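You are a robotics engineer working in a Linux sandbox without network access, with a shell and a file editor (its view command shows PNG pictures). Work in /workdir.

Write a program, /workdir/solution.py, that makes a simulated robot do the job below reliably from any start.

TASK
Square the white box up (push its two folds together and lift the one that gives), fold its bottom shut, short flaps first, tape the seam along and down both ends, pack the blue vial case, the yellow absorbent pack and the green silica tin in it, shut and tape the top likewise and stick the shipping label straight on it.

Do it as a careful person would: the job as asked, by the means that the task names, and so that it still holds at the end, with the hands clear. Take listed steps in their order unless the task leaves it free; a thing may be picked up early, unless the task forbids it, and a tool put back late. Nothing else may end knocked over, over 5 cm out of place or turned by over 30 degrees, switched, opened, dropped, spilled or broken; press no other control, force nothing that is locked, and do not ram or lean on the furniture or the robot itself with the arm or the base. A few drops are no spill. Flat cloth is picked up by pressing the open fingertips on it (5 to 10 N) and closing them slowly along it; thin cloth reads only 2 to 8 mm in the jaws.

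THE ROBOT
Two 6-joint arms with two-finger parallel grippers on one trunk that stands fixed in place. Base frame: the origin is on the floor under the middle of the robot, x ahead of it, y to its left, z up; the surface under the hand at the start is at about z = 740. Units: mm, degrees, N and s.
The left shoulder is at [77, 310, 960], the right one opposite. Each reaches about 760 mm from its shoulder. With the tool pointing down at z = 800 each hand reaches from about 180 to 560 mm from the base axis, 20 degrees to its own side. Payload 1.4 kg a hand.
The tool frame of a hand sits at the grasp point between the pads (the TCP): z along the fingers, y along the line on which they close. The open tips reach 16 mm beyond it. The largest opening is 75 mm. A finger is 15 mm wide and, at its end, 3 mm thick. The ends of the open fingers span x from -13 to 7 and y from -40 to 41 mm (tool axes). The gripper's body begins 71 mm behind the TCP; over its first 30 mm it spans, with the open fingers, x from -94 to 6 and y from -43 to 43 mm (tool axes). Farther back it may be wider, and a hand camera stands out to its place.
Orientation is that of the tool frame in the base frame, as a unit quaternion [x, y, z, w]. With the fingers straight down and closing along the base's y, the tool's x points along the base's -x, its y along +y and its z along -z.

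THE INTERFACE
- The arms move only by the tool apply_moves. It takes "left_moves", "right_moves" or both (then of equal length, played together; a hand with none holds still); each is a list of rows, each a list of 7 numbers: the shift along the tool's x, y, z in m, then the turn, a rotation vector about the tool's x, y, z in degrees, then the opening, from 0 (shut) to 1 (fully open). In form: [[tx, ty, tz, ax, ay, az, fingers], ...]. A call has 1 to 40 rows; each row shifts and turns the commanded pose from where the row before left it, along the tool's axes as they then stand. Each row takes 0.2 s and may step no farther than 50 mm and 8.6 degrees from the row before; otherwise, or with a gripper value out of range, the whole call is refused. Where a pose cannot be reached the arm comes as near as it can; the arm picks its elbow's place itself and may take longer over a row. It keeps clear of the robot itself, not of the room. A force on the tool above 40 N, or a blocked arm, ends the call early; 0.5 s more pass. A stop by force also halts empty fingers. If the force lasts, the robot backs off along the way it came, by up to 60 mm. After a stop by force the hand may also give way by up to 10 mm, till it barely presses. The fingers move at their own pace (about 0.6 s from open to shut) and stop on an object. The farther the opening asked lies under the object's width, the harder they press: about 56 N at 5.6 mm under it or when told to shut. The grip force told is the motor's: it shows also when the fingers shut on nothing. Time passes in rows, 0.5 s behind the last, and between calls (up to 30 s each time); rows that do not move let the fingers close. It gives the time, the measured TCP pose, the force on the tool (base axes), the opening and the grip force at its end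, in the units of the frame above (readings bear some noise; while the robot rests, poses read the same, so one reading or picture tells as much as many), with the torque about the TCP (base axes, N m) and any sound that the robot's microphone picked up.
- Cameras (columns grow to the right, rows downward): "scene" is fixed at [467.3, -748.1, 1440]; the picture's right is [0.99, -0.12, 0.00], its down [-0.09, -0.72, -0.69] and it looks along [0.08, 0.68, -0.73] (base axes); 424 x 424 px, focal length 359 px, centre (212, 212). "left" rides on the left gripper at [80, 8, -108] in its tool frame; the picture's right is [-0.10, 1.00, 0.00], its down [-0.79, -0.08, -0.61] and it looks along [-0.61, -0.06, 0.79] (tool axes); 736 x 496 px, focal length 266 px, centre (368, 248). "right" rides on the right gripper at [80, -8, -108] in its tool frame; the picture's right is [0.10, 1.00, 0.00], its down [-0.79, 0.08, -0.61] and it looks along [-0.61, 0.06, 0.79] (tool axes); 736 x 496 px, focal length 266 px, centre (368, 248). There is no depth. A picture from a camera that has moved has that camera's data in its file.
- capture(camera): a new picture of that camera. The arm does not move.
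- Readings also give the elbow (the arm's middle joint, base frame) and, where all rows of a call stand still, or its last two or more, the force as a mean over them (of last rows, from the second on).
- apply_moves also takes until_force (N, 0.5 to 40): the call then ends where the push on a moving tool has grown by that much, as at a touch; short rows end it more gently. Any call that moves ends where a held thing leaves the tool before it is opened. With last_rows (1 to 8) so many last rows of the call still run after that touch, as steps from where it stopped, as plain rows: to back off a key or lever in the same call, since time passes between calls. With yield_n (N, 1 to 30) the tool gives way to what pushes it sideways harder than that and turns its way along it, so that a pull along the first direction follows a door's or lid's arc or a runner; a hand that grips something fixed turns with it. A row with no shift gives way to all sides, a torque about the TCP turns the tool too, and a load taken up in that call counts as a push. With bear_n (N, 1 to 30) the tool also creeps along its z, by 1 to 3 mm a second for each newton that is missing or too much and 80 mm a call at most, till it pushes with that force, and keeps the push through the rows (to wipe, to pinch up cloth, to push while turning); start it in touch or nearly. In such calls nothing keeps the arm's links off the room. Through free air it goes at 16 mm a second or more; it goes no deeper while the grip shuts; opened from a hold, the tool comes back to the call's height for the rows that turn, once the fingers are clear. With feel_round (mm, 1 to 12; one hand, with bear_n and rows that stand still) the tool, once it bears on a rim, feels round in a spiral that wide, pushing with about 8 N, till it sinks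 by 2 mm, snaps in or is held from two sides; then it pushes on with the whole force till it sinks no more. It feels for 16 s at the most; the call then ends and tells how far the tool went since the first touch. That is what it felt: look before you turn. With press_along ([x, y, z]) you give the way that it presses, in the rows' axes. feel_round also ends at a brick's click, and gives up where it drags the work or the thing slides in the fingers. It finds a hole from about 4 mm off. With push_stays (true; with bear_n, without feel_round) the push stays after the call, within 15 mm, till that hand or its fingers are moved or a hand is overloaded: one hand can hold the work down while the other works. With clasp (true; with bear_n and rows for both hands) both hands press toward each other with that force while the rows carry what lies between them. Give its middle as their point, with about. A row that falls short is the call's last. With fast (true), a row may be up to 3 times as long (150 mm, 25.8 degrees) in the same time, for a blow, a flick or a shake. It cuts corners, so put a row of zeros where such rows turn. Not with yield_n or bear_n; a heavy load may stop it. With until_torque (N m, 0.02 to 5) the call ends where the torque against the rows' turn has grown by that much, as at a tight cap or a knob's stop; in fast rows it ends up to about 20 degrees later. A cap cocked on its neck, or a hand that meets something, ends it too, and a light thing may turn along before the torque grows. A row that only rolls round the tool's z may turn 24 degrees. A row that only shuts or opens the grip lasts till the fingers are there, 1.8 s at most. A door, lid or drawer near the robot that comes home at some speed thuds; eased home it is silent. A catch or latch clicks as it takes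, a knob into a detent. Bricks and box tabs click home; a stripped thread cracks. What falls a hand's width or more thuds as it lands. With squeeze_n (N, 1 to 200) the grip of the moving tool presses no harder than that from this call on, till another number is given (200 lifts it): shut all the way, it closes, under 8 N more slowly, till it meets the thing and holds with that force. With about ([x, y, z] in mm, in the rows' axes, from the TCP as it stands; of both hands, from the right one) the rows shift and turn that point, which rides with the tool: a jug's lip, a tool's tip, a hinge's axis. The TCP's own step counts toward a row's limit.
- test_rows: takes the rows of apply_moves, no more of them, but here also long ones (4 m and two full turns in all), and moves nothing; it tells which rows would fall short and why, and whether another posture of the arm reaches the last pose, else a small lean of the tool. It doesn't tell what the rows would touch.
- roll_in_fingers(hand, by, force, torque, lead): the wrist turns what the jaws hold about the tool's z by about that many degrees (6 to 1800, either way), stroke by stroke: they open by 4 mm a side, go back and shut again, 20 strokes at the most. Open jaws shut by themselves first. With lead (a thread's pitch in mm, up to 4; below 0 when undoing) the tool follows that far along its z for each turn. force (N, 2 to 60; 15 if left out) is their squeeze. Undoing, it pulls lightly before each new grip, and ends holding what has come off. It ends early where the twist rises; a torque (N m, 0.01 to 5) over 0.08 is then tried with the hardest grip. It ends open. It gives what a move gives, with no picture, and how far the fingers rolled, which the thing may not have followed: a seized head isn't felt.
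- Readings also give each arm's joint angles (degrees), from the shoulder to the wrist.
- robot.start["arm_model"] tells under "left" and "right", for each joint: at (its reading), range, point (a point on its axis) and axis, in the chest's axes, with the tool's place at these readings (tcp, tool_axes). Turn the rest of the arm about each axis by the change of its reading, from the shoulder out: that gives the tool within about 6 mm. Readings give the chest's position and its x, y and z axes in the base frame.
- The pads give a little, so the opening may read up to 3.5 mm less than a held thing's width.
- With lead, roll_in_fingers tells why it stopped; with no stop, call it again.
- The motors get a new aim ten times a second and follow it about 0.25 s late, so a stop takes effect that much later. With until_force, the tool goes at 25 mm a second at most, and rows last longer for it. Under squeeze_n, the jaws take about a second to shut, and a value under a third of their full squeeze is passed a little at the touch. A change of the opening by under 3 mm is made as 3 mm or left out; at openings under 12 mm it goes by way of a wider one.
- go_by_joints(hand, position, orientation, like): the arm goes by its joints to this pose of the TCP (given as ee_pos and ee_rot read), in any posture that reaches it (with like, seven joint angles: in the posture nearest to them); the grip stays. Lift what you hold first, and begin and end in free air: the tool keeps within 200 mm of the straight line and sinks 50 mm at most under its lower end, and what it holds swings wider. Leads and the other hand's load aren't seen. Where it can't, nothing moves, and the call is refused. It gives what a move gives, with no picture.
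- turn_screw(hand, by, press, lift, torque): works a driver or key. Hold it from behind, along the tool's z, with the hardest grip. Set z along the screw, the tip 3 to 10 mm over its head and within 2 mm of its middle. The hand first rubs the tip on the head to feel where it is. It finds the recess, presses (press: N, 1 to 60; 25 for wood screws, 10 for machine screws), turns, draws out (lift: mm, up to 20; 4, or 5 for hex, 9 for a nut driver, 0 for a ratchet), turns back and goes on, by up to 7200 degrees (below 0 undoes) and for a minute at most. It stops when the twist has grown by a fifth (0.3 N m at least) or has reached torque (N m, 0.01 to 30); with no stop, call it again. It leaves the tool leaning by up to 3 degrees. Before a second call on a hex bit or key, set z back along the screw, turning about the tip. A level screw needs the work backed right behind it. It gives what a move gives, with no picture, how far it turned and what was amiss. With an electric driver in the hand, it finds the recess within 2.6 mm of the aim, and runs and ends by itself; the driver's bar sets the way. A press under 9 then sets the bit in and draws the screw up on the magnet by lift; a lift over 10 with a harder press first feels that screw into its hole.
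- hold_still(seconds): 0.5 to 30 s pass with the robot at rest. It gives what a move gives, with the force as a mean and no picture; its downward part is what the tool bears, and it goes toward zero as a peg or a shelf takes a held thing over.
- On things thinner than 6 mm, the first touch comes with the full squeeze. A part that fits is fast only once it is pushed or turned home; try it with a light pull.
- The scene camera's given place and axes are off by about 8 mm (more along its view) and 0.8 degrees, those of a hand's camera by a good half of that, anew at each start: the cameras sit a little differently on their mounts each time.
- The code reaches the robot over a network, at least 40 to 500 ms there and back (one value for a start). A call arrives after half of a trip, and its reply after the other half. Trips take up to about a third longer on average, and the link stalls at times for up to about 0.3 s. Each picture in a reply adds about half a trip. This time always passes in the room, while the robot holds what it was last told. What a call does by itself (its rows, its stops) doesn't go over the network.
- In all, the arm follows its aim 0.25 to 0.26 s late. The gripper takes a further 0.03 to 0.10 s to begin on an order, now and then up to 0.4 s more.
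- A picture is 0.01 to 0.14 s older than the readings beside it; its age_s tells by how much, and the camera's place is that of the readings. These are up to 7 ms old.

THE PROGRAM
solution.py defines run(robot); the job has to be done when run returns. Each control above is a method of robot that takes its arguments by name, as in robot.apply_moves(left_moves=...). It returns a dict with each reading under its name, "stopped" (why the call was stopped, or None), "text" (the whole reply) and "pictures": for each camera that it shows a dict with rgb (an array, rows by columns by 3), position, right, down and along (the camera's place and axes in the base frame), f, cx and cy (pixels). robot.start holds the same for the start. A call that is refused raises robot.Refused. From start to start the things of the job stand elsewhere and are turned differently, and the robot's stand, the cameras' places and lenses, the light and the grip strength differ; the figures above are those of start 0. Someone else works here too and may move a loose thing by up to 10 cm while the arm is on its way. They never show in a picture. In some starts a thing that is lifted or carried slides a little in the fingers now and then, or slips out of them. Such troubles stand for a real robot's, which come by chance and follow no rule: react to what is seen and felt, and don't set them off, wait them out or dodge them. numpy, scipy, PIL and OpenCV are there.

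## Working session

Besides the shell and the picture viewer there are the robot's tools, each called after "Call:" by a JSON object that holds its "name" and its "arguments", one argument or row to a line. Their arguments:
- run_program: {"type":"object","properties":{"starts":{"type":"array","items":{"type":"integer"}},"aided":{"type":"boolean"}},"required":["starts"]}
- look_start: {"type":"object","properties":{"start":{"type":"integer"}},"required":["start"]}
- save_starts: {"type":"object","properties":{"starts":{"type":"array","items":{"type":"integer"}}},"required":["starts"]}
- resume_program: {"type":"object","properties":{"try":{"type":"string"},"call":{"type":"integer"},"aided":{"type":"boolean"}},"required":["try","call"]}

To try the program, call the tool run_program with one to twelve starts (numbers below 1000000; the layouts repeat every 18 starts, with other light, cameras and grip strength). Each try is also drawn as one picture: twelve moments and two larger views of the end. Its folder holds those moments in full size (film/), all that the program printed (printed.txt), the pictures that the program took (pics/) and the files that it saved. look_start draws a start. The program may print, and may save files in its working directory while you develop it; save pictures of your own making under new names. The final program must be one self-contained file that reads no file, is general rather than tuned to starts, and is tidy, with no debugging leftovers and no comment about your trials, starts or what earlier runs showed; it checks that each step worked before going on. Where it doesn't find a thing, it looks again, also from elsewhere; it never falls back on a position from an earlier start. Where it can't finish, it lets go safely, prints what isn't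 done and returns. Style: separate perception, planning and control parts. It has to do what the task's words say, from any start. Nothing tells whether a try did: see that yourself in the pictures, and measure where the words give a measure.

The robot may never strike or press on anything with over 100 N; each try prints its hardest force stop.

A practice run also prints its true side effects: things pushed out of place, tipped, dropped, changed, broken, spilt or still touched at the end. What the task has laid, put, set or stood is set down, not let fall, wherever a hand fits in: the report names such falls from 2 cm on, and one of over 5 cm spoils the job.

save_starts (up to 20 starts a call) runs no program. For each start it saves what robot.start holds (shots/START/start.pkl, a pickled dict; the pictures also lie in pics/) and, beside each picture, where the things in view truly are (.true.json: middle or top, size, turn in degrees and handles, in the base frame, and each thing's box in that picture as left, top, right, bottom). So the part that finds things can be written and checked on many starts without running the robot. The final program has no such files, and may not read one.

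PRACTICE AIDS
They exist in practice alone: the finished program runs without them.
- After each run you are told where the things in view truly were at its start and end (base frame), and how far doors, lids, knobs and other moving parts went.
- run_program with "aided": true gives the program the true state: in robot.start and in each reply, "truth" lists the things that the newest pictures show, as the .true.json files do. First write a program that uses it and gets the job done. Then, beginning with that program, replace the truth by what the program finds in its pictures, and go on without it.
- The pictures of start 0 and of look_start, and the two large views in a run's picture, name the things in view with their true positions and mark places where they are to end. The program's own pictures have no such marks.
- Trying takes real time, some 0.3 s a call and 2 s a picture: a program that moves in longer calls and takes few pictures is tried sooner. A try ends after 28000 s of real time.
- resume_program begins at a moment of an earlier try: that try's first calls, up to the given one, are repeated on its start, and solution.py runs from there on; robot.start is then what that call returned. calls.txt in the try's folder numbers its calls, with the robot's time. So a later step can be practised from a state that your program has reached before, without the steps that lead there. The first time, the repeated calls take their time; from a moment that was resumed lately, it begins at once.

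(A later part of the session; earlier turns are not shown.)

```bash
cd /workdir; wc -l src/*.py; cat src/a_geometry.py src/b_shapes.py
```

```text
  198 src/a_geometry.py
   71 src/b_shapes.py
  189 src/c_models.py
  548 src/d_perception.py
   85 src/e_planning.py
  197 src/e_planning2.py
  375 src/e_planning3.py
  182 src/f_control.py
 1845 total
"""Sets up a flat carton, packs it, tapes it shut and labels it, with two arms.

The parts are: geometry, models of the things, perception, planning, control and the job.
Lengths are in mm, angles in degrees and forces in N, in the robot's base frame.
"""
from collections import namedtuple
from dataclasses import dataclass, replace
from functools import cached_property, lru_cache, partial
from itertools import combinations, product

import cv2
import numpy as np
from scipy.optimize import least_squares
from scipy.spatial.distance import cdist
from scipy.spatial.transform import Rotation


class Trouble(Exception):
    """A step cannot be done, or did not work."""


# ======================================================================================
# Geometry
# ======================================================================================

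def vec(*values):
    return np.array(values, float)


ZERO, UP, EYE = vec(0, 0, 0), vec(0, 0, 1), np.eye(3)
TABLE = 740.0


def unit(v):
    v = np.asarray(v, float)
    return v / np.linalg.norm(v, axis=-1, keepdims=True)


def sin(angle):
    return np.sin(np.radians(angle))


def cos(angle):
    return np.cos(np.radians(angle))


def bearing(y, x):
    return np.degrees(np.arctan2(y, x))


def wrap(angle, period=360):
    return (angle + period / 2) % period - period / 2


def rot_x(angle):
    c, s = cos(angle), sin(angle)
    return np.array([[1, 0, 0], [0, c, -s], [0, s, c]])


def rot_y(angle):
    c, s = cos(angle), sin(angle)
    return np.array([[c, 0, s], [0, 1, 0], [-s, 0, c]])


def rot_z(angle):
    c, s = cos(angle), sin(angle)
    return np.array([[c, -s, 0], [s, c, 0], [0, 0, 1]])


def rot(turn):
    return cv2.Rodrigues(np.radians(turn))[0]


def turn_of(R):
    return Rotation.from_matrix(R).as_rotvec(degrees=True)


def axes(z, x):
    """The orientation with this z axis whose x axis lies nearest to x."""
    z, x = unit(z), np.asarray(x, float)
    x = unit(x - z * (x @ z))
    return np.column_stack([x, np.cross(z, x), z])


def line(a, b, spacing):
    a, b = np.asarray(a, float), np.asarray(b, float)
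    return np.linspace(a, b, int(np.linalg.norm(b - a) / spacing) + 2)


class Frame:
    """A place and an orientation. With @ it carries another frame, or points."""

    def __init__(self, p=ZERO, R=EYE):
        self.p, self.R = np.asarray(p, float), R

    def __matmul__(self, other):
        if isinstance(other, Frame):
            return Frame(self.p + self.R @ other.p, self.R @ other.R)
        return self.p + np.asarray(other, float) @ self.R.T

    @property
    def inverse(self):
        return Frame(-self.p @ self.R, self.R.T)

    @property
    def yaw(self):
        return bearing(self.R[1, 0], self.R[0, 0])

    def shifted(self, shift):
        return Frame(self.p + shift, self.R)

    def raised(self, height):
        return self.shifted(UP * height)

    def backed(self, distance):
        return self.shifted(-distance * self.R[:, 2])

    def apart(self, other):
        """The distance and the angle to another frame."""
        return np.linalg.norm(other.p - self.p), np.linalg.norm(turn_of(self.R.T @ other.R))

    def toward(self, other, share):
        return Frame(self.p + (other.p - self.p) * share,
                     self.R @ rot(turn_of(self.R.T @ other.R) * share))


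def level(x, y, yaw, z=TABLE):
    return Frame((x, y, z), rot_z(yaw))


def placing(point, at, R):
    """The frame with orientation R that has its own point at the given place."""
    return Frame(at - R @ np.asarray(point, float), R)


# --- the arms -------------------------------------------------------------------------

HANDS = ("left", "right")
SIDE = {"left": 1.0, "right": -1.0}
OTHER = {"left": "right", "right": "left"}
JOINT_LOW, JOINT_HIGH = vec(-148, -88, 2, -88, -88, -118), vec(148, 118, 175, 88, 88, 118)
JOINT_AXES = (2, 1, 1, 1, 0, 2)
JOINT_STIFFNESS = vec(320, 320, 320, 15, 14.5, 11)          # N m per radian
LINKS = vec((20, 0, 0), (0, 0, 264), (-60, 0, 245), (0, 0, 74), (0, 0, 0), (44, 0, 166.3))
FULL_OPENING = 75.0
DOWN = axes((0, 0, -1), (-1, 0, 0))


def arm_base(hand):
    return vec(60, 300 * SIDE[hand], 960)


def chain(hand, q):
    """The frames of the six joints and of the tool."""
    frames = [Frame(arm_base(hand), rot_z(q[0]))]
    turns = rot_y(q[1]), rot_y(q[2]), rot_y(q[3]), rot_x(q[4]), rot_z(q[5]), EYE
    for link, turn in zip(LINKS, turns):
        frames.append(frames[-1] @ Frame(link, turn))
    return frames


def tool_at(hand, q):
    return chain(hand, q)[-1]


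def joints_at(hand, tool):
    """The joint angles for a pose of the tool; they pass their limits if it is out of reach."""
    wrist = tool @ -LINKS[5] - arm_base(hand)
    swing = bearing(wrist[1], wrist[0])
    R = rot_z(-swing) @ tool.R
    sideways = -np.degrees(np.arcsin(np.clip(R[1, 2], -1, 1)))
    pitch = (bearing(R[0, 2], R[2, 2]) + 60) % 360 - 60
    out = np.hypot(wrist[0], wrist[1]) - LINKS[0, 0] - LINKS[3, 2] * sin(pitch)
    height = wrist[2] - LINKS[3, 2] * cos(pitch)
    upper, fore = LINKS[1, 2], np.linalg.norm(LINKS[2])
    bend_cos = (out ** 2 + height ** 2 - upper ** 2 - fore ** 2) / (2 * upper * fore)
    bend = np.degrees(np.arccos(np.clip(bend_cos, -1, 1)) - 2 * max(bend_cos - 1, 0))
    shoulder = bearing(out, height) - bearing(fore * sin(bend), upper + fore * bend_cos)
    elbow = bend + bearing(-LINKS[2, 0], LINKS[2, 2])
    roll = Frame(ZERO, (rot_y(pitch) @ rot_x(sideways)).T @ R).yaw
    return vec(swing, shoulder, elbow, pitch - shoulder - elbow, sideways, roll)


def joint_margin(q):
    """How far the joints are from their limits and the elbow from being stretched."""
    return min((q - JOINT_LOW).min(), (JOINT_HIGH - q).min(), q[2] - 22)


def jacobian(hand, q, point):
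    """How far a point that rides with the tool moves (m) for a radian of each joint."""
    frames = chain(hand, q)[:6]
    directions = np.array([f.R[:, k] for f, k in zip(frames, JOINT_AXES)])
    return np.cross(directions, (point - np.array([f.p for f in frames])) / 1000).T


def camera_mount(hand):
    side = SIDE[hand]
    return Frame((80, 8 * side, -108), axes((-0.61, -0.06 * side, 0.79), (-0.10 * side, 1, 0)))


# ======================================================================================
# Models of the robot and the things
# ======================================================================================

Block = namedtuple("Block", "frame half")
Balls = namedtuple("Balls", "centres radii")


def block(centre, size, R=EYE):
    return Block(Frame(centre, R), np.asarray(size, float) / 2)


def balls(*groups):
    """Joins groups of centres, each with one radius or with its own radii."""
    groups = [(np.atleast_2d(centres), radius) for centres, radius in groups]
    return Balls(np.vstack([c for c, _ in groups]),
                 np.concatenate([np.zeros(len(c)) + radius for c, radius in groups]))


def carried(frame, shape):
    return Balls(frame @ shape.centres, shape.radii)


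def gaps(shape, blocks):
    """The distance from the nearest ball of the shape to each block."""
    places = np.array([b.frame.p for b in blocks])[:, None]
    local = (shape.centres - places) @ np.array([b.frame.R for b in blocks])
    beyond = np.abs(local) - np.array([b.half for b in blocks])[:, None]
    distance = np.linalg.norm(np.maximum(beyond, 0), axis=2) + np.minimum(beyond.max(2), 0)
    return (distance - shape.radii).min(1)


def gap_between(a, b):
    return (cdist(a.centres, b.centres) - a.radii[:, None] - b.radii).min()


def finger_points():
    """Points on the skin of one finger of a shut gripper, in the tool's axes."""
    sections = ((16, -12, 3), (-19, -33, 10), (-45, -55, 19), (-68, -94, 27))
    points = []
    for lower, upper in zip(sections, sections[1:]):
        for z, fin, thickness in np.linspace(lower, upper, 3, endpoint=upper is sections[-1]):
            points += [line((fin, y, z), (6, y, z), 16) for y in (0, thickness)]
    return np.vstack(points)


FINGER = finger_points()
PALM = np.array(list(product(np.linspace(-88, 0, 7), np.linspace(-39, 39, 6), (-77, -95))))
ARM_LINKS = {1: balls((line((0, 0, 60), (0, 0, 264), 35), 48)),
             2: balls((line((-60, 0, 30), (-60, 0, 245), 25), 36)),
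             3: balls((line((0, -20, 0), (0, 20, 0), 20), 38), (line(ZERO, (0, 0, 74), 25), 36)),
             4: balls((line((-45, 0, 0), (20, 0, 0), 20), 36))}
TRUNK = [block((20, 0, 840), (300, 900, 110)), block((20, 0, 1100), (90, 90, 500))]
TABLE_TOP = block((900, 0, TABLE - 50), (1280, 2000, 100))


def hand_shape(hand, grip):
    """Balls that fill the gripper and its camera, in the tool's axes."""
    finger = FINGER + vec(0, grip * FULL_OPENING / 2, 0)
    camera = camera_mount(hand).p
    return balls((finger, 0), (finger * vec(1, -1, 1), 0), (PALM, 7),
                 (line((-10, 0, -112), camera, 10), 6), (camera + vec(2, 0, -2), 17),
                 (line((-44, 0, -125), (-44, 0, -166), 14), 35))


def arm_shape(hand, q, grip):
    frames = chain(hand, q)
    links = [carried(frames[k], shape) for k, shape in ARM_LINKS.items()]
    return balls(carried(frames[-1], hand_shape(hand, grip)), *links)
```

```bash
cd /workdir; cat src/c_models.py src/e_planning.py src/e_planning2.py
```

```text
class Model(namedtuple("Model", "edges tangents skin colours blocks")):
    """What a thing looks like: points on its edges and on its coloured skin, and its bulk."""

    def at(self, frame):
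        return Model(frame @ self.edges, self.tangents @ frame.R.T, frame @ self.skin, self.colours,
                     [Block(frame @ b.frame, b.half) for b in self.blocks])


def joined(*models):
    arrays = [np.concatenate(group) for group in list(zip(*models))[:4]]
    return Model(*arrays, [b for model in models for b in model.blocks])


def spread(half, spacing):
    count = max(1, round(2 * half / spacing))
    return ((np.arange(count) + 0.5) / count * 2 - 1) * half


def cuboid(size, colour, centre=ZERO, spacing=12.0):
    """A cuboid, or a plate if one side of it is nought."""
    half = np.asarray(size, float) / 2
    edges, tangents, skin = [], [], []
    for k in range(3):
        i, j = (k + 1) % 3, (k + 2) % 3
        if half[k]:
            for a, b in set(product((-half[i], half[i]), (-half[j], half[j]))):
                along = spread(half[k], spacing)[:, None] * EYE[k]
                edges += list(along + a * EYE[i] + b * EYE[j])
                tangents += [EYE[k]] * len(along)
        if half[i] and half[j]:
            grid = product({-half[k], half[k]}, spread(half[i], spacing * 1.5), spread(half[j], spacing * 1.5))
            skin += [c * EYE[k] + a * EYE[i] + b * EYE[j] for c, a, b in grid]
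    model = Model(np.array(edges), np.array(tangents), np.array(skin), np.full(len(skin), colour),
                  [block(ZERO, size)])
    return model.at(Frame(centre))


def drum(radius, height, colour, centre=ZERO, hollow=0.0):
    """An upright cylinder, or a disc if it has no height."""
    angles = np.linspace(0, 360, int(radius * 0.8), endpoint=False)
    ring = np.column_stack([cos(angles), sin(angles), 0 * angles])
    top, rims = UP * height / 2, {-height / 2, height / 2}
    skin = np.vstack([ring * (radius - 5) + top, ring * (hollow + 5) + top, ring * radius])
    side = radius * 2 * cos(45)
    model = Model(np.vstack([ring * radius + UP * z for z in rims]), np.vstack([np.cross(UP, ring)] * len(rims)),
                  skin, np.full(len(skin), colour),
                  [block(ZERO, (side, side, height), rot_z(a)) for a in (0, 30, 60)])
    return model.at(Frame(centre))


def outline(corners, spacing=10.0):
    """Edges alone, from pairs of corners."""
    runs = [line(a, b, spacing) for a, b in corners]
    tangents = [np.tile(unit(run[-1] - run[0]), (len(run), 1)) for run in runs]
    return Model(np.vstack(runs), np.vstack(tangents), np.zeros((0, 3)), np.array([], str), [])


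def skin_of(model):
    return model._replace(edges=model.edges[:0], tangents=model.tangents[:0])


def fingers_model():
    """The outline of the open fingers as their own camera sees it, in the tool's axes."""
    edges = vec(((3.3, 3.6, 16), (7.7, 6.2, -16)), ((7.7, 6.7, -18), (7.7, 17.6, -43)),
                ((-11.3, 1.2, 16), (-31.3, 0.5, -17)), ((3.7, 1.4, 18), (-8.3, 1.2, 18)))
    edges = edges + vec(0, FULL_OPENING / 2, 0)
    return outline([*edges, *(edges * vec(1, -1, 1))], 3)


# --- things that lie on the table; their frames are on it -----------------------------

CASE, PACK, TIN = "blue vial case", "yellow absorbent pack", "green silica tin"
GUN, FEEDER, LEAFLET, FLAT, BOX = "tape gun", "label feeder", "leaflet", "flat box", "box"
ITEM_SIZE = {CASE: vec(85, 50, 38), PACK: vec(90, 52, 30), TIN: vec(48, 48, 36)}
LABEL_SIZE, LABEL_PLACE = vec(114, 76, 0), vec(-25.7, 0, 75.5)
ROLLER, ROLLER_RADIUS, HANDLE = vec(104.5, -59.5, 29), 12.0, vec(-125, -27.5, 29)


def flat_box_model():
    """Its x lies along the folds, and the fold that gives is at y = -185."""
    corners = []
    for side in (-1, 1):
        corners += [((126.8 * side, -178, 13), (126.8 * side, 28, 13)),
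                    ((123 * side, 43, 12.7), (123 * side, 178, 7.8)),
                    ((58 * side, -183.5, 13), (120 * side, -183.5, 13)),
                    ((56 * side, 182.7, 7.8), (118 * side, 182.7, 7.8))]
    return joined(outline(corners), skin_of(cuboid((246, 366, 0), "white", (0, 0, 7), 14)))


def gun_model():
    """The gun lies on its side, with its x from the handle toward the roller."""
    return joined(cuboid((129, 22, 28), "red", HANDLE, 9), drum(ROLLER_RADIUS, 48, "dark", ROLLER),
                  drum(54, 48, "orange", (0, 0, 30), hollow=38), drum(38, 0, "red", (0, 0, 54)))


MODELS = {
    CASE: cuboid(ITEM_SIZE[CASE], "blue", (0, 0, 19), 7),
    PACK: cuboid(ITEM_SIZE[PACK], "yellow", (0, 0, 15), 7),
    TIN: drum(24, 36, "green", (0, 0, 18)),
    GUN: gun_model(),
    FEEDER: joined(cuboid((107, 118, 73), "dark", (4.7, 0, 36.5)), cuboid(LABEL_SIZE, "white", LABEL_PLACE, 6)),
    LEAFLET: cuboid((297, 420, 0), "grey", spacing=20).at(placing((-148.5, 0, 0), ZERO, rot_y(-63))),
    FLAT: flat_box_model(),
}


@dataclass(frozen=True)
class Thing:
    name: str
    place: Frame

    @property
    def form(self):
        return MODELS[self.name]

    @cached_property
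    def model(self):
        return self.form.at(self.place)

    def at(self, place):
        return replace(self, place=place)


# --- the box, once it is open ---------------------------------------------------------

HALF_LENGTH, HALF_WIDTH, FLAP, HALF_CARD = 112.0, 77.0, 75.0, 2.0
SHORT_HINGE, LONG_HINGE, LID = 47.0, 51.0, 53.0
WALL_PLATES = [cuboid((2 * HALF_WIDTH, 0, 2 * SHORT_HINGE), "grey"), cuboid((2 * HALF_LENGTH, 0, 2 * LONG_HINGE), "grey")]
FLAP_PLATES = [cuboid((2 * half - 8, 0, FLAP), "grey", UP * FLAP / 2) for half in (HALF_WIDTH, HALF_LENGTH)]
UPRIGHT, SHUT = (0.0, 0.0, 0.0, 0.0), (90.0, 90.0, 90.0, 90.0)


@lru_cache(maxsize=256)
def carton_form(lean, flaps, bottom_shut):
    across = vec(sin(lean), cos(lean), 0)
    walls = (((HALF_LENGTH, 0, 0), -90 - lean, 0), ((-HALF_LENGTH, 0, 0), 90 - lean, 0),
             (across * HALF_WIDTH, 0, 1), (-across * HALF_WIDTH, 180, 1))
    parts = []
    for (middle, yaw, kind), angle in zip(walls, flaps):
        wall, hinge = Frame(middle, rot_z(yaw)), UP * (SHORT_HINGE, LONG_HINGE)[kind]
        parts += [WALL_PLATES[kind].at(wall), FLAP_PLATES[kind].at(wall @ Frame(hinge, rot_x(angle))),
                  FLAP_PLATES[kind].at(wall @ Frame(-hinge, rot_x(180 - 90 * bottom_shut)))]
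    return joined(*parts)


@dataclass(frozen=True)
class Carton(Thing):
    """The box. Its x runs along its length to the left and its z to the end that is worked on.

    place: the frame on the table under its middle, with x along the box
    tip: 0 with that end up, 90 with it toward the robot, 180 with it down
    lean: how far the walls are out of square
    flaps: how far that end's left, right, near and far flaps are folded in
    """
    tip: float = 0.0
    lean: float = 0.0
    flaps: tuple = UPRIGHT
    bottom_shut: bool = False

    @property
    def depth(self):
        """How far the end that points down lies from the middle."""
        return LID if self.bottom_shut and self.tip < 90 else LONG_HINGE + FLAP

    @cached_property
    def attitude(self):
        half_width = HALF_CARD + HALF_WIDTH * cos(self.lean)
        return Frame(UP * (half_width * abs(sin(self.tip)) + self.depth * abs(cos(self.tip))), rot_x(-self.tip))

    @property
    def frame(self):
        return self.place @ self.attitude

    @property
    def top(self):
        """The frame in the middle of the shut flaps of a standing box."""
        return self.frame @ Frame(UP * LID)

    @property
    def form(self):
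        return carton_form(self.lean, self.flaps, self.bottom_shut).at(self.attitude)

    @property
    def solid(self):
        """The model with the room between the walls filled."""
        inside = 2 * vec(HALF_LENGTH - HALF_WIDTH * abs(sin(self.lean)), HALF_WIDTH * cos(self.lean), SHORT_HINGE)
        return self.model._replace(blocks=[*self.model.blocks, Block(self.frame, inside / 2)])


# ======================================================================================
# Planning
# ======================================================================================

FINGERTIP = vec(0, 0, 15)

# Where a tool is to be, how far its fingers are open (None: as they are), and the force with
# which it is to push at a point of its own.
Aim = namedtuple("Aim", "tool grip push at", defaults=(None, ZERO, FINGERTIP))

TRAVEL_GAP = 22.0
JOINT_STEP = 4.0


class Route:
    """Finds a way in joint space for one arm, round blocks and the other arm."""

    def __init__(self, hand, shape_at, blocks, other_arm, start, goal):
        self.hand, self.shape_at, self.blocks, self.other_arm = hand, shape_at, blocks, other_arm
        self.start, self.goal = start, goal
        self.ends = [(q, self.clearance(q)) for q in (start, goal)]
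        self.margin = min(8.0, joint_margin(start), joint_margin(goal)) - 0.1

    def clearance(self, q):
        shape = self.shape_at(q)
        return min(gaps(shape, self.blocks).min(), gap_between(shape, self.other_arm) - 10)

    def is_free(self, q):
        """Near its two ends the way may lie as close to things as the ends themselves do."""
        needed = min(TRAVEL_GAP, *(gap - 2 + 0.4 * np.abs(q - end).max() for end, gap in self.ends))
        return joint_margin(q) >= self.margin and self.clearance(q) >= needed

    def is_open(self, a, b):
        return all(self.is_free(q) for q in joint_line(a, b, JOINT_STEP / 2)[::-1])

    def find(self, tries=1500):
        if self.is_open(self.start, self.goal):
            return [self.start, self.goal]
        random = np.random.default_rng(0)
        low, high = np.minimum(self.start, self.goal), np.maximum(self.start, self.goal)
        trees = [[[self.start]], [[self.goal]]]
        for attempt in range(tries):
            spread = 25 + attempt / 8
            target = np.clip(random.uniform(low - spread, high + spread), JOINT_LOW, JOINT_HIGH)
            one = self._grow(trees[attempt % 2], target, 8)
            two = self._grow(trees[1 - attempt % 2], one[-1], 200)
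            if np.allclose(one[-1], two[-1]):
                way = one + two[-2::-1]
                return self._shorten(way[::-1] if attempt % 2 else way)
        raise Trouble(f"the {self.hand} arm finds no free way")

    def _grow(self, tree, target, steps):
        """A tree is a list of ways from its root; the nearest one is led on toward the target."""
        way = min(tree, key=lambda w: np.linalg.norm(w[-1] - target))
        for q in joint_line(way[-1], target, JOINT_STEP * 0.75)[:steps]:
            if not self.is_free(q):
                break
            way = way + [q]
            tree.append(way)
        return way

    def _shorten(self, way):
        short, at = [way[0]], 0
        while at < len(way) - 1:
            ahead = range(len(way) - 1, at + 1, -2)
            at = next((k for k in ahead if self.is_open(way[at], way[k])), at + 1)
            short.append(way[at])
        return short


def joint_line(a, b, step):
    return np.linspace(a, b, int(np.abs(b - a).max() / step) + 2)[1:]


def mirrored(hand, q):
    """A posture of the left arm, as this arm takes it."""
    side = SIDE[hand]
    return np.asarray(q, float) * vec(side, 1, 1, 1, side, side)


def leaning(toward, by, yaw=0.0):
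    """The tool pointing down, turned by yaw, then leant so that it points toward a bearing."""
    return rot_z(toward) @ rot_y(-by) @ rot_z(yaw - toward) @ DOWN


# --- scripts, and how they are fitted to the table ------------------------------------

# The aims of the hands, the model of the thing that they work on, whether the fingers may touch
# it, the model of a thing that the first of the hands carries, and how much the pose counts.
Pose = namedtuple("Pose", "aims worked touching carried weight")
Plan = namedtuple("Plan", "values place worst in_the_way")
# A shortfall is 0 where there is ample room and 10 where there is none left.
AMPLE, BEARABLE = 4.0, 7.5


class Script(dict):
    """Named runs of poses. A hand that has no aim in a pose stays where it is."""

    def add(self, name, worked=None, touching=True, carried=None, **aims):
        self.setdefault(name, []).append(Pose(aims, worked, touching, carried, 1.0))

    def then(self, following):
        """Makes the place at which this script ends suit the one that is to follow."""
        self["then"] = [pose._replace(weight=pose.weight / 3) for pose in following.poses[::2]]
        return self

    @property
    def poses(self):
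        aims, poses = {}, []
        for pose in (pose for run in self.values() for pose in run):
            aims = {**pose.aims, **{hand: aim for hand, aim in aims.items() if hand not in pose.aims}}
            poses.append(pose._replace(aims=aims))
        return poses

    @property
    def sweep(self):
        """Balls for all that moves."""
        groups = []
        for pose in self.poses:
            groups += [arm_shape(hand, joints_at(hand, aim.tool), aim.grip) for hand, aim in pose.aims.items()]
            groups += [bulk(model) for model in (pose.worked, pose.carried) if model]
        return balls(*groups)


class Recipe:
    """Writes a script for a thing from free values: ranges as (least, usual, most), choices as lists."""

    def __init__(self, write, free, station=None):
        self.write, self.free, self.station = write, free, station

    def __call__(self, thing, **values):
        usual = {name: free[0] if isinstance(free, list) else free[1] for name, free in self.free.items()}
        return self.write(thing, **{**usual, **values})

    def given(self, **values):
        """The same recipe with these values settled."""
        free = {name: free for name, free in self.free.items() if name not in values}
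        return Recipe(partial(self.write, **values), free, self.station)

    def here(self):
        return Recipe(self.write, self.free)


def recipe(station=None, **free):
    """A station holds the ranges of x, y and yaw within which the thing may be shifted first."""
    return lambda write: Recipe(write, free, station)


def bulk(model):
    return balls((model.edges[::2], 2.0), (model.skin[::3], 2.0))


def shortfall(room, wanted):
    return 10 * np.maximum(1 - np.asarray(room) / wanted, 0)


class Planner:
    """Tunes a recipe till its poses are within reach and clear of what stands about."""

    def __init__(self, bench, thing, *also_handled):
        self.bench, self.thing = bench, thing
        others = [other for other in bench.things.values() if other.name not in (thing.name, *also_handled)]
        groups = [TRUNK] + [other.model.blocks for other in others]
        self.names = np.array(["trunk"] + [other.name for other in others])
        self.blocks = [b for group in groups for b in group]
        self.firsts = np.cumsum([0] + [len(group) for group in groups[:-1]])
        self.already = self._crowding(thing.model)

    def plan(self, recipe):
        """A plan for the thing where it stands if that will do, and round the items if that can be."""
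        plans = []
        for station in (None, recipe.station)[:1 + bool(recipe.station)]:
            plan = self._tune(recipe, station, ITEM_SIZE)
            if plan.worst < BEARABLE and plan.in_the_way:
                around = self._tune(recipe, station, ())
                plan = around if around.worst < AMPLE else plan
            if plan.worst < AMPLE:
                return plan
            plans.append(plan)
        plan = min(plans, key=lambda plan: plan.worst + 1.5 * bool(plan.place))
        if plan.worst > BEARABLE:
            raise Trouble(f"there is no room to work on the {self.thing.name}")
        return plan

    def _tune(self, recipe, station, movable):
        ranges = {name: free for name, free in recipe.free.items() if isinstance(free, tuple)}
        choices = {name: free for name, free in recipe.free.items() if isinstance(free, list)}
        low, usual, high = np.array([*ranges.values(), *(station or ())], float).reshape(-1, 3).T
        scale, fixed = (high - low) / 4, ~np.isin(self.names, list(movable))

        def weigh(steps, chosen):
            numbers = usual + steps * scale
            values = {**dict(zip(ranges, numbers)), **chosen}
            place = level(*numbers[-3:]) if station else None
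            own, others = self.shortfalls(recipe(self.thing.at(place or self.thing.place), **values))
            misfit = np.concatenate([own.ravel(), others[:, fixed].ravel()])
            in_the_way = self.names[~fixed & (others.max(0) > AMPLE)].tolist()
            return np.concatenate([misfit, 0.7 * steps]), Plan(values, place, misfit.max(), in_the_way)

        starts = [dict(zip(choices, chosen)) for chosen in product(*choices.values())]
        starts = sorted(((weigh(0 * usual, chosen), chosen) for chosen in starts), key=lambda s: s[0][0] @ s[0][0])
        plans = []
        for (_, plan), chosen in starts[:3]:
            if plan.worst > 1 and len(usual):
                steps = descend(lambda steps: weigh(steps, chosen)[0], (low - usual) / scale, (high - usual) / scale)
                plan = weigh(steps, chosen)[1]
            plans.append(plan)
            if plan.worst < AMPLE:
                break
        return min(plans, key=lambda plan: plan.worst)

    def _nearness(self, shape, wanted):
        return shortfall(np.minimum.reduceat(gaps(shape, self.blocks), self.firsts), wanted)

    def _crowding(self, model):
        """How far a thing comes too near to each of the others and, last, to the table's edge."""
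        low = model.edges[model.edges[:, 2] < TABLE + 14]
        return np.append(self._nearness(bulk(model), 22), shortfall(self.bench.inset(low).min(initial=99) + 35, 35))

    def shortfalls(self, script):
        """For each pose: those of the hands at their work, and those toward each other thing."""
        own, others = [], []
        for pose in script.poses:
            mine, near, shapes = np.zeros(11), np.zeros((4, len(self.names))), []
            for k, (hand, aim) in enumerate(pose.aims.items()):
                q = joints_at(hand, aim.tool)
                shapes.append(arm_shape(hand, q, aim.grip))
                fingers, rest = (Balls(*(part[(shapes[k].radii == 0) == kind] for part in shapes[k]))
                                 for kind in (True, False))
                mine[4 * k:4 * k + 2] = shortfall((joint_margin(q), gaps(rest, [self.bench.table])[0]), (12, 14))
                if pose.worked:
                    mine[4 * k + 2] = shortfall(gaps(rest, pose.worked.blocks).min(), 10)
                    mine[4 * k + 3] = shortfall(gaps(fingers, pose.worked.blocks).min() + 11 * pose.touching, 8)
                near[k] = self._nearness(shapes[k], 20)
            if len(shapes) == 2:
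                mine[8] = shortfall(gap_between(*shapes), 30)
            if pose.carried:
                near[2] = self._nearness(bulk(pose.carried), 16)
                if len(shapes) == 2:
                    mine[9] = shortfall(gaps(shapes[1], pose.carried.blocks).min(), 14)
            if pose.worked:
                *near[3], mine[10] = np.maximum(self._crowding(pose.worked) - self.already, 0)
            own.append(mine * pose.weight)
            others.append(near * pose.weight)
        return np.array(own), np.vstack(others)

    def free_spot(self, hand, sweep):
        """A place for the thing within easy reach, well away from all else and from a sweep."""
        spots = GRID[::4, ::4].reshape(-1, 3)
        reach = np.linalg.norm((spots - arm_base(hand))[:, :2], axis=1)
        spots = spots[(reach > 270) & (reach < 480) & (self.bench.inset(spots) > 45)]
        low = sweep.centres[:, 2] - sweep.radii < TABLE + 60
        swept = (cdist(spots[:, :2], sweep.centres[low, :2]) - sweep.radii[low]).min(1, initial=999)
        beside = np.array([gaps(balls((spot + UP * 25, 0)), self.blocks).min() for spot in spots])
        worth = (np.minimum(swept, 110) + np.minimum(beside, 100) + 0.25 * np.minimum(SIDE[hand] * spots[:, 1], 450)
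                 - 0.05 * np.linalg.norm(spots - self.thing.place.p, axis=1))
        size = ITEM_SIZE[self.thing.name][0] / 2
        worth[(swept < size + 20) | (beside < size + 20)] = -np.inf
        if np.isinf(worth.max(initial=-np.inf)):
            raise Trouble(f"there is no free place for the {self.thing.name}")
        return spots[worth.argmax()]


def descend(misfit, low, high):
    """The values between bounds, sought from nought, that make the sum of squared misfits small."""
    values = 0 * low
    now = misfit(values)
    for _ in range(9):
        slopes = np.column_stack([misfit(values + step * 0.05) - now for step in np.eye(len(values))]) / 0.05
        pull = -slopes.T @ now
        slopes[:, ((values <= low) & (pull < 0)) | ((values >= high) & (pull > 0))] = 0
        trials = [np.clip(values - np.linalg.solve(slopes.T @ slopes + damping * np.eye(len(values)), slopes.T @ now),
                          low, high) for damping in (0.3, 5, 60, 800)]
        after, best = min(((misfit(trial), trial) for trial in trials), key=lambda pair: pair[0] @ pair[0])
        gain = now @ now - after @ after
        if gain > 0:
            values, now = best, after
        if gain < 1 + 0.03 * now @ now:
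            break
    return values
```

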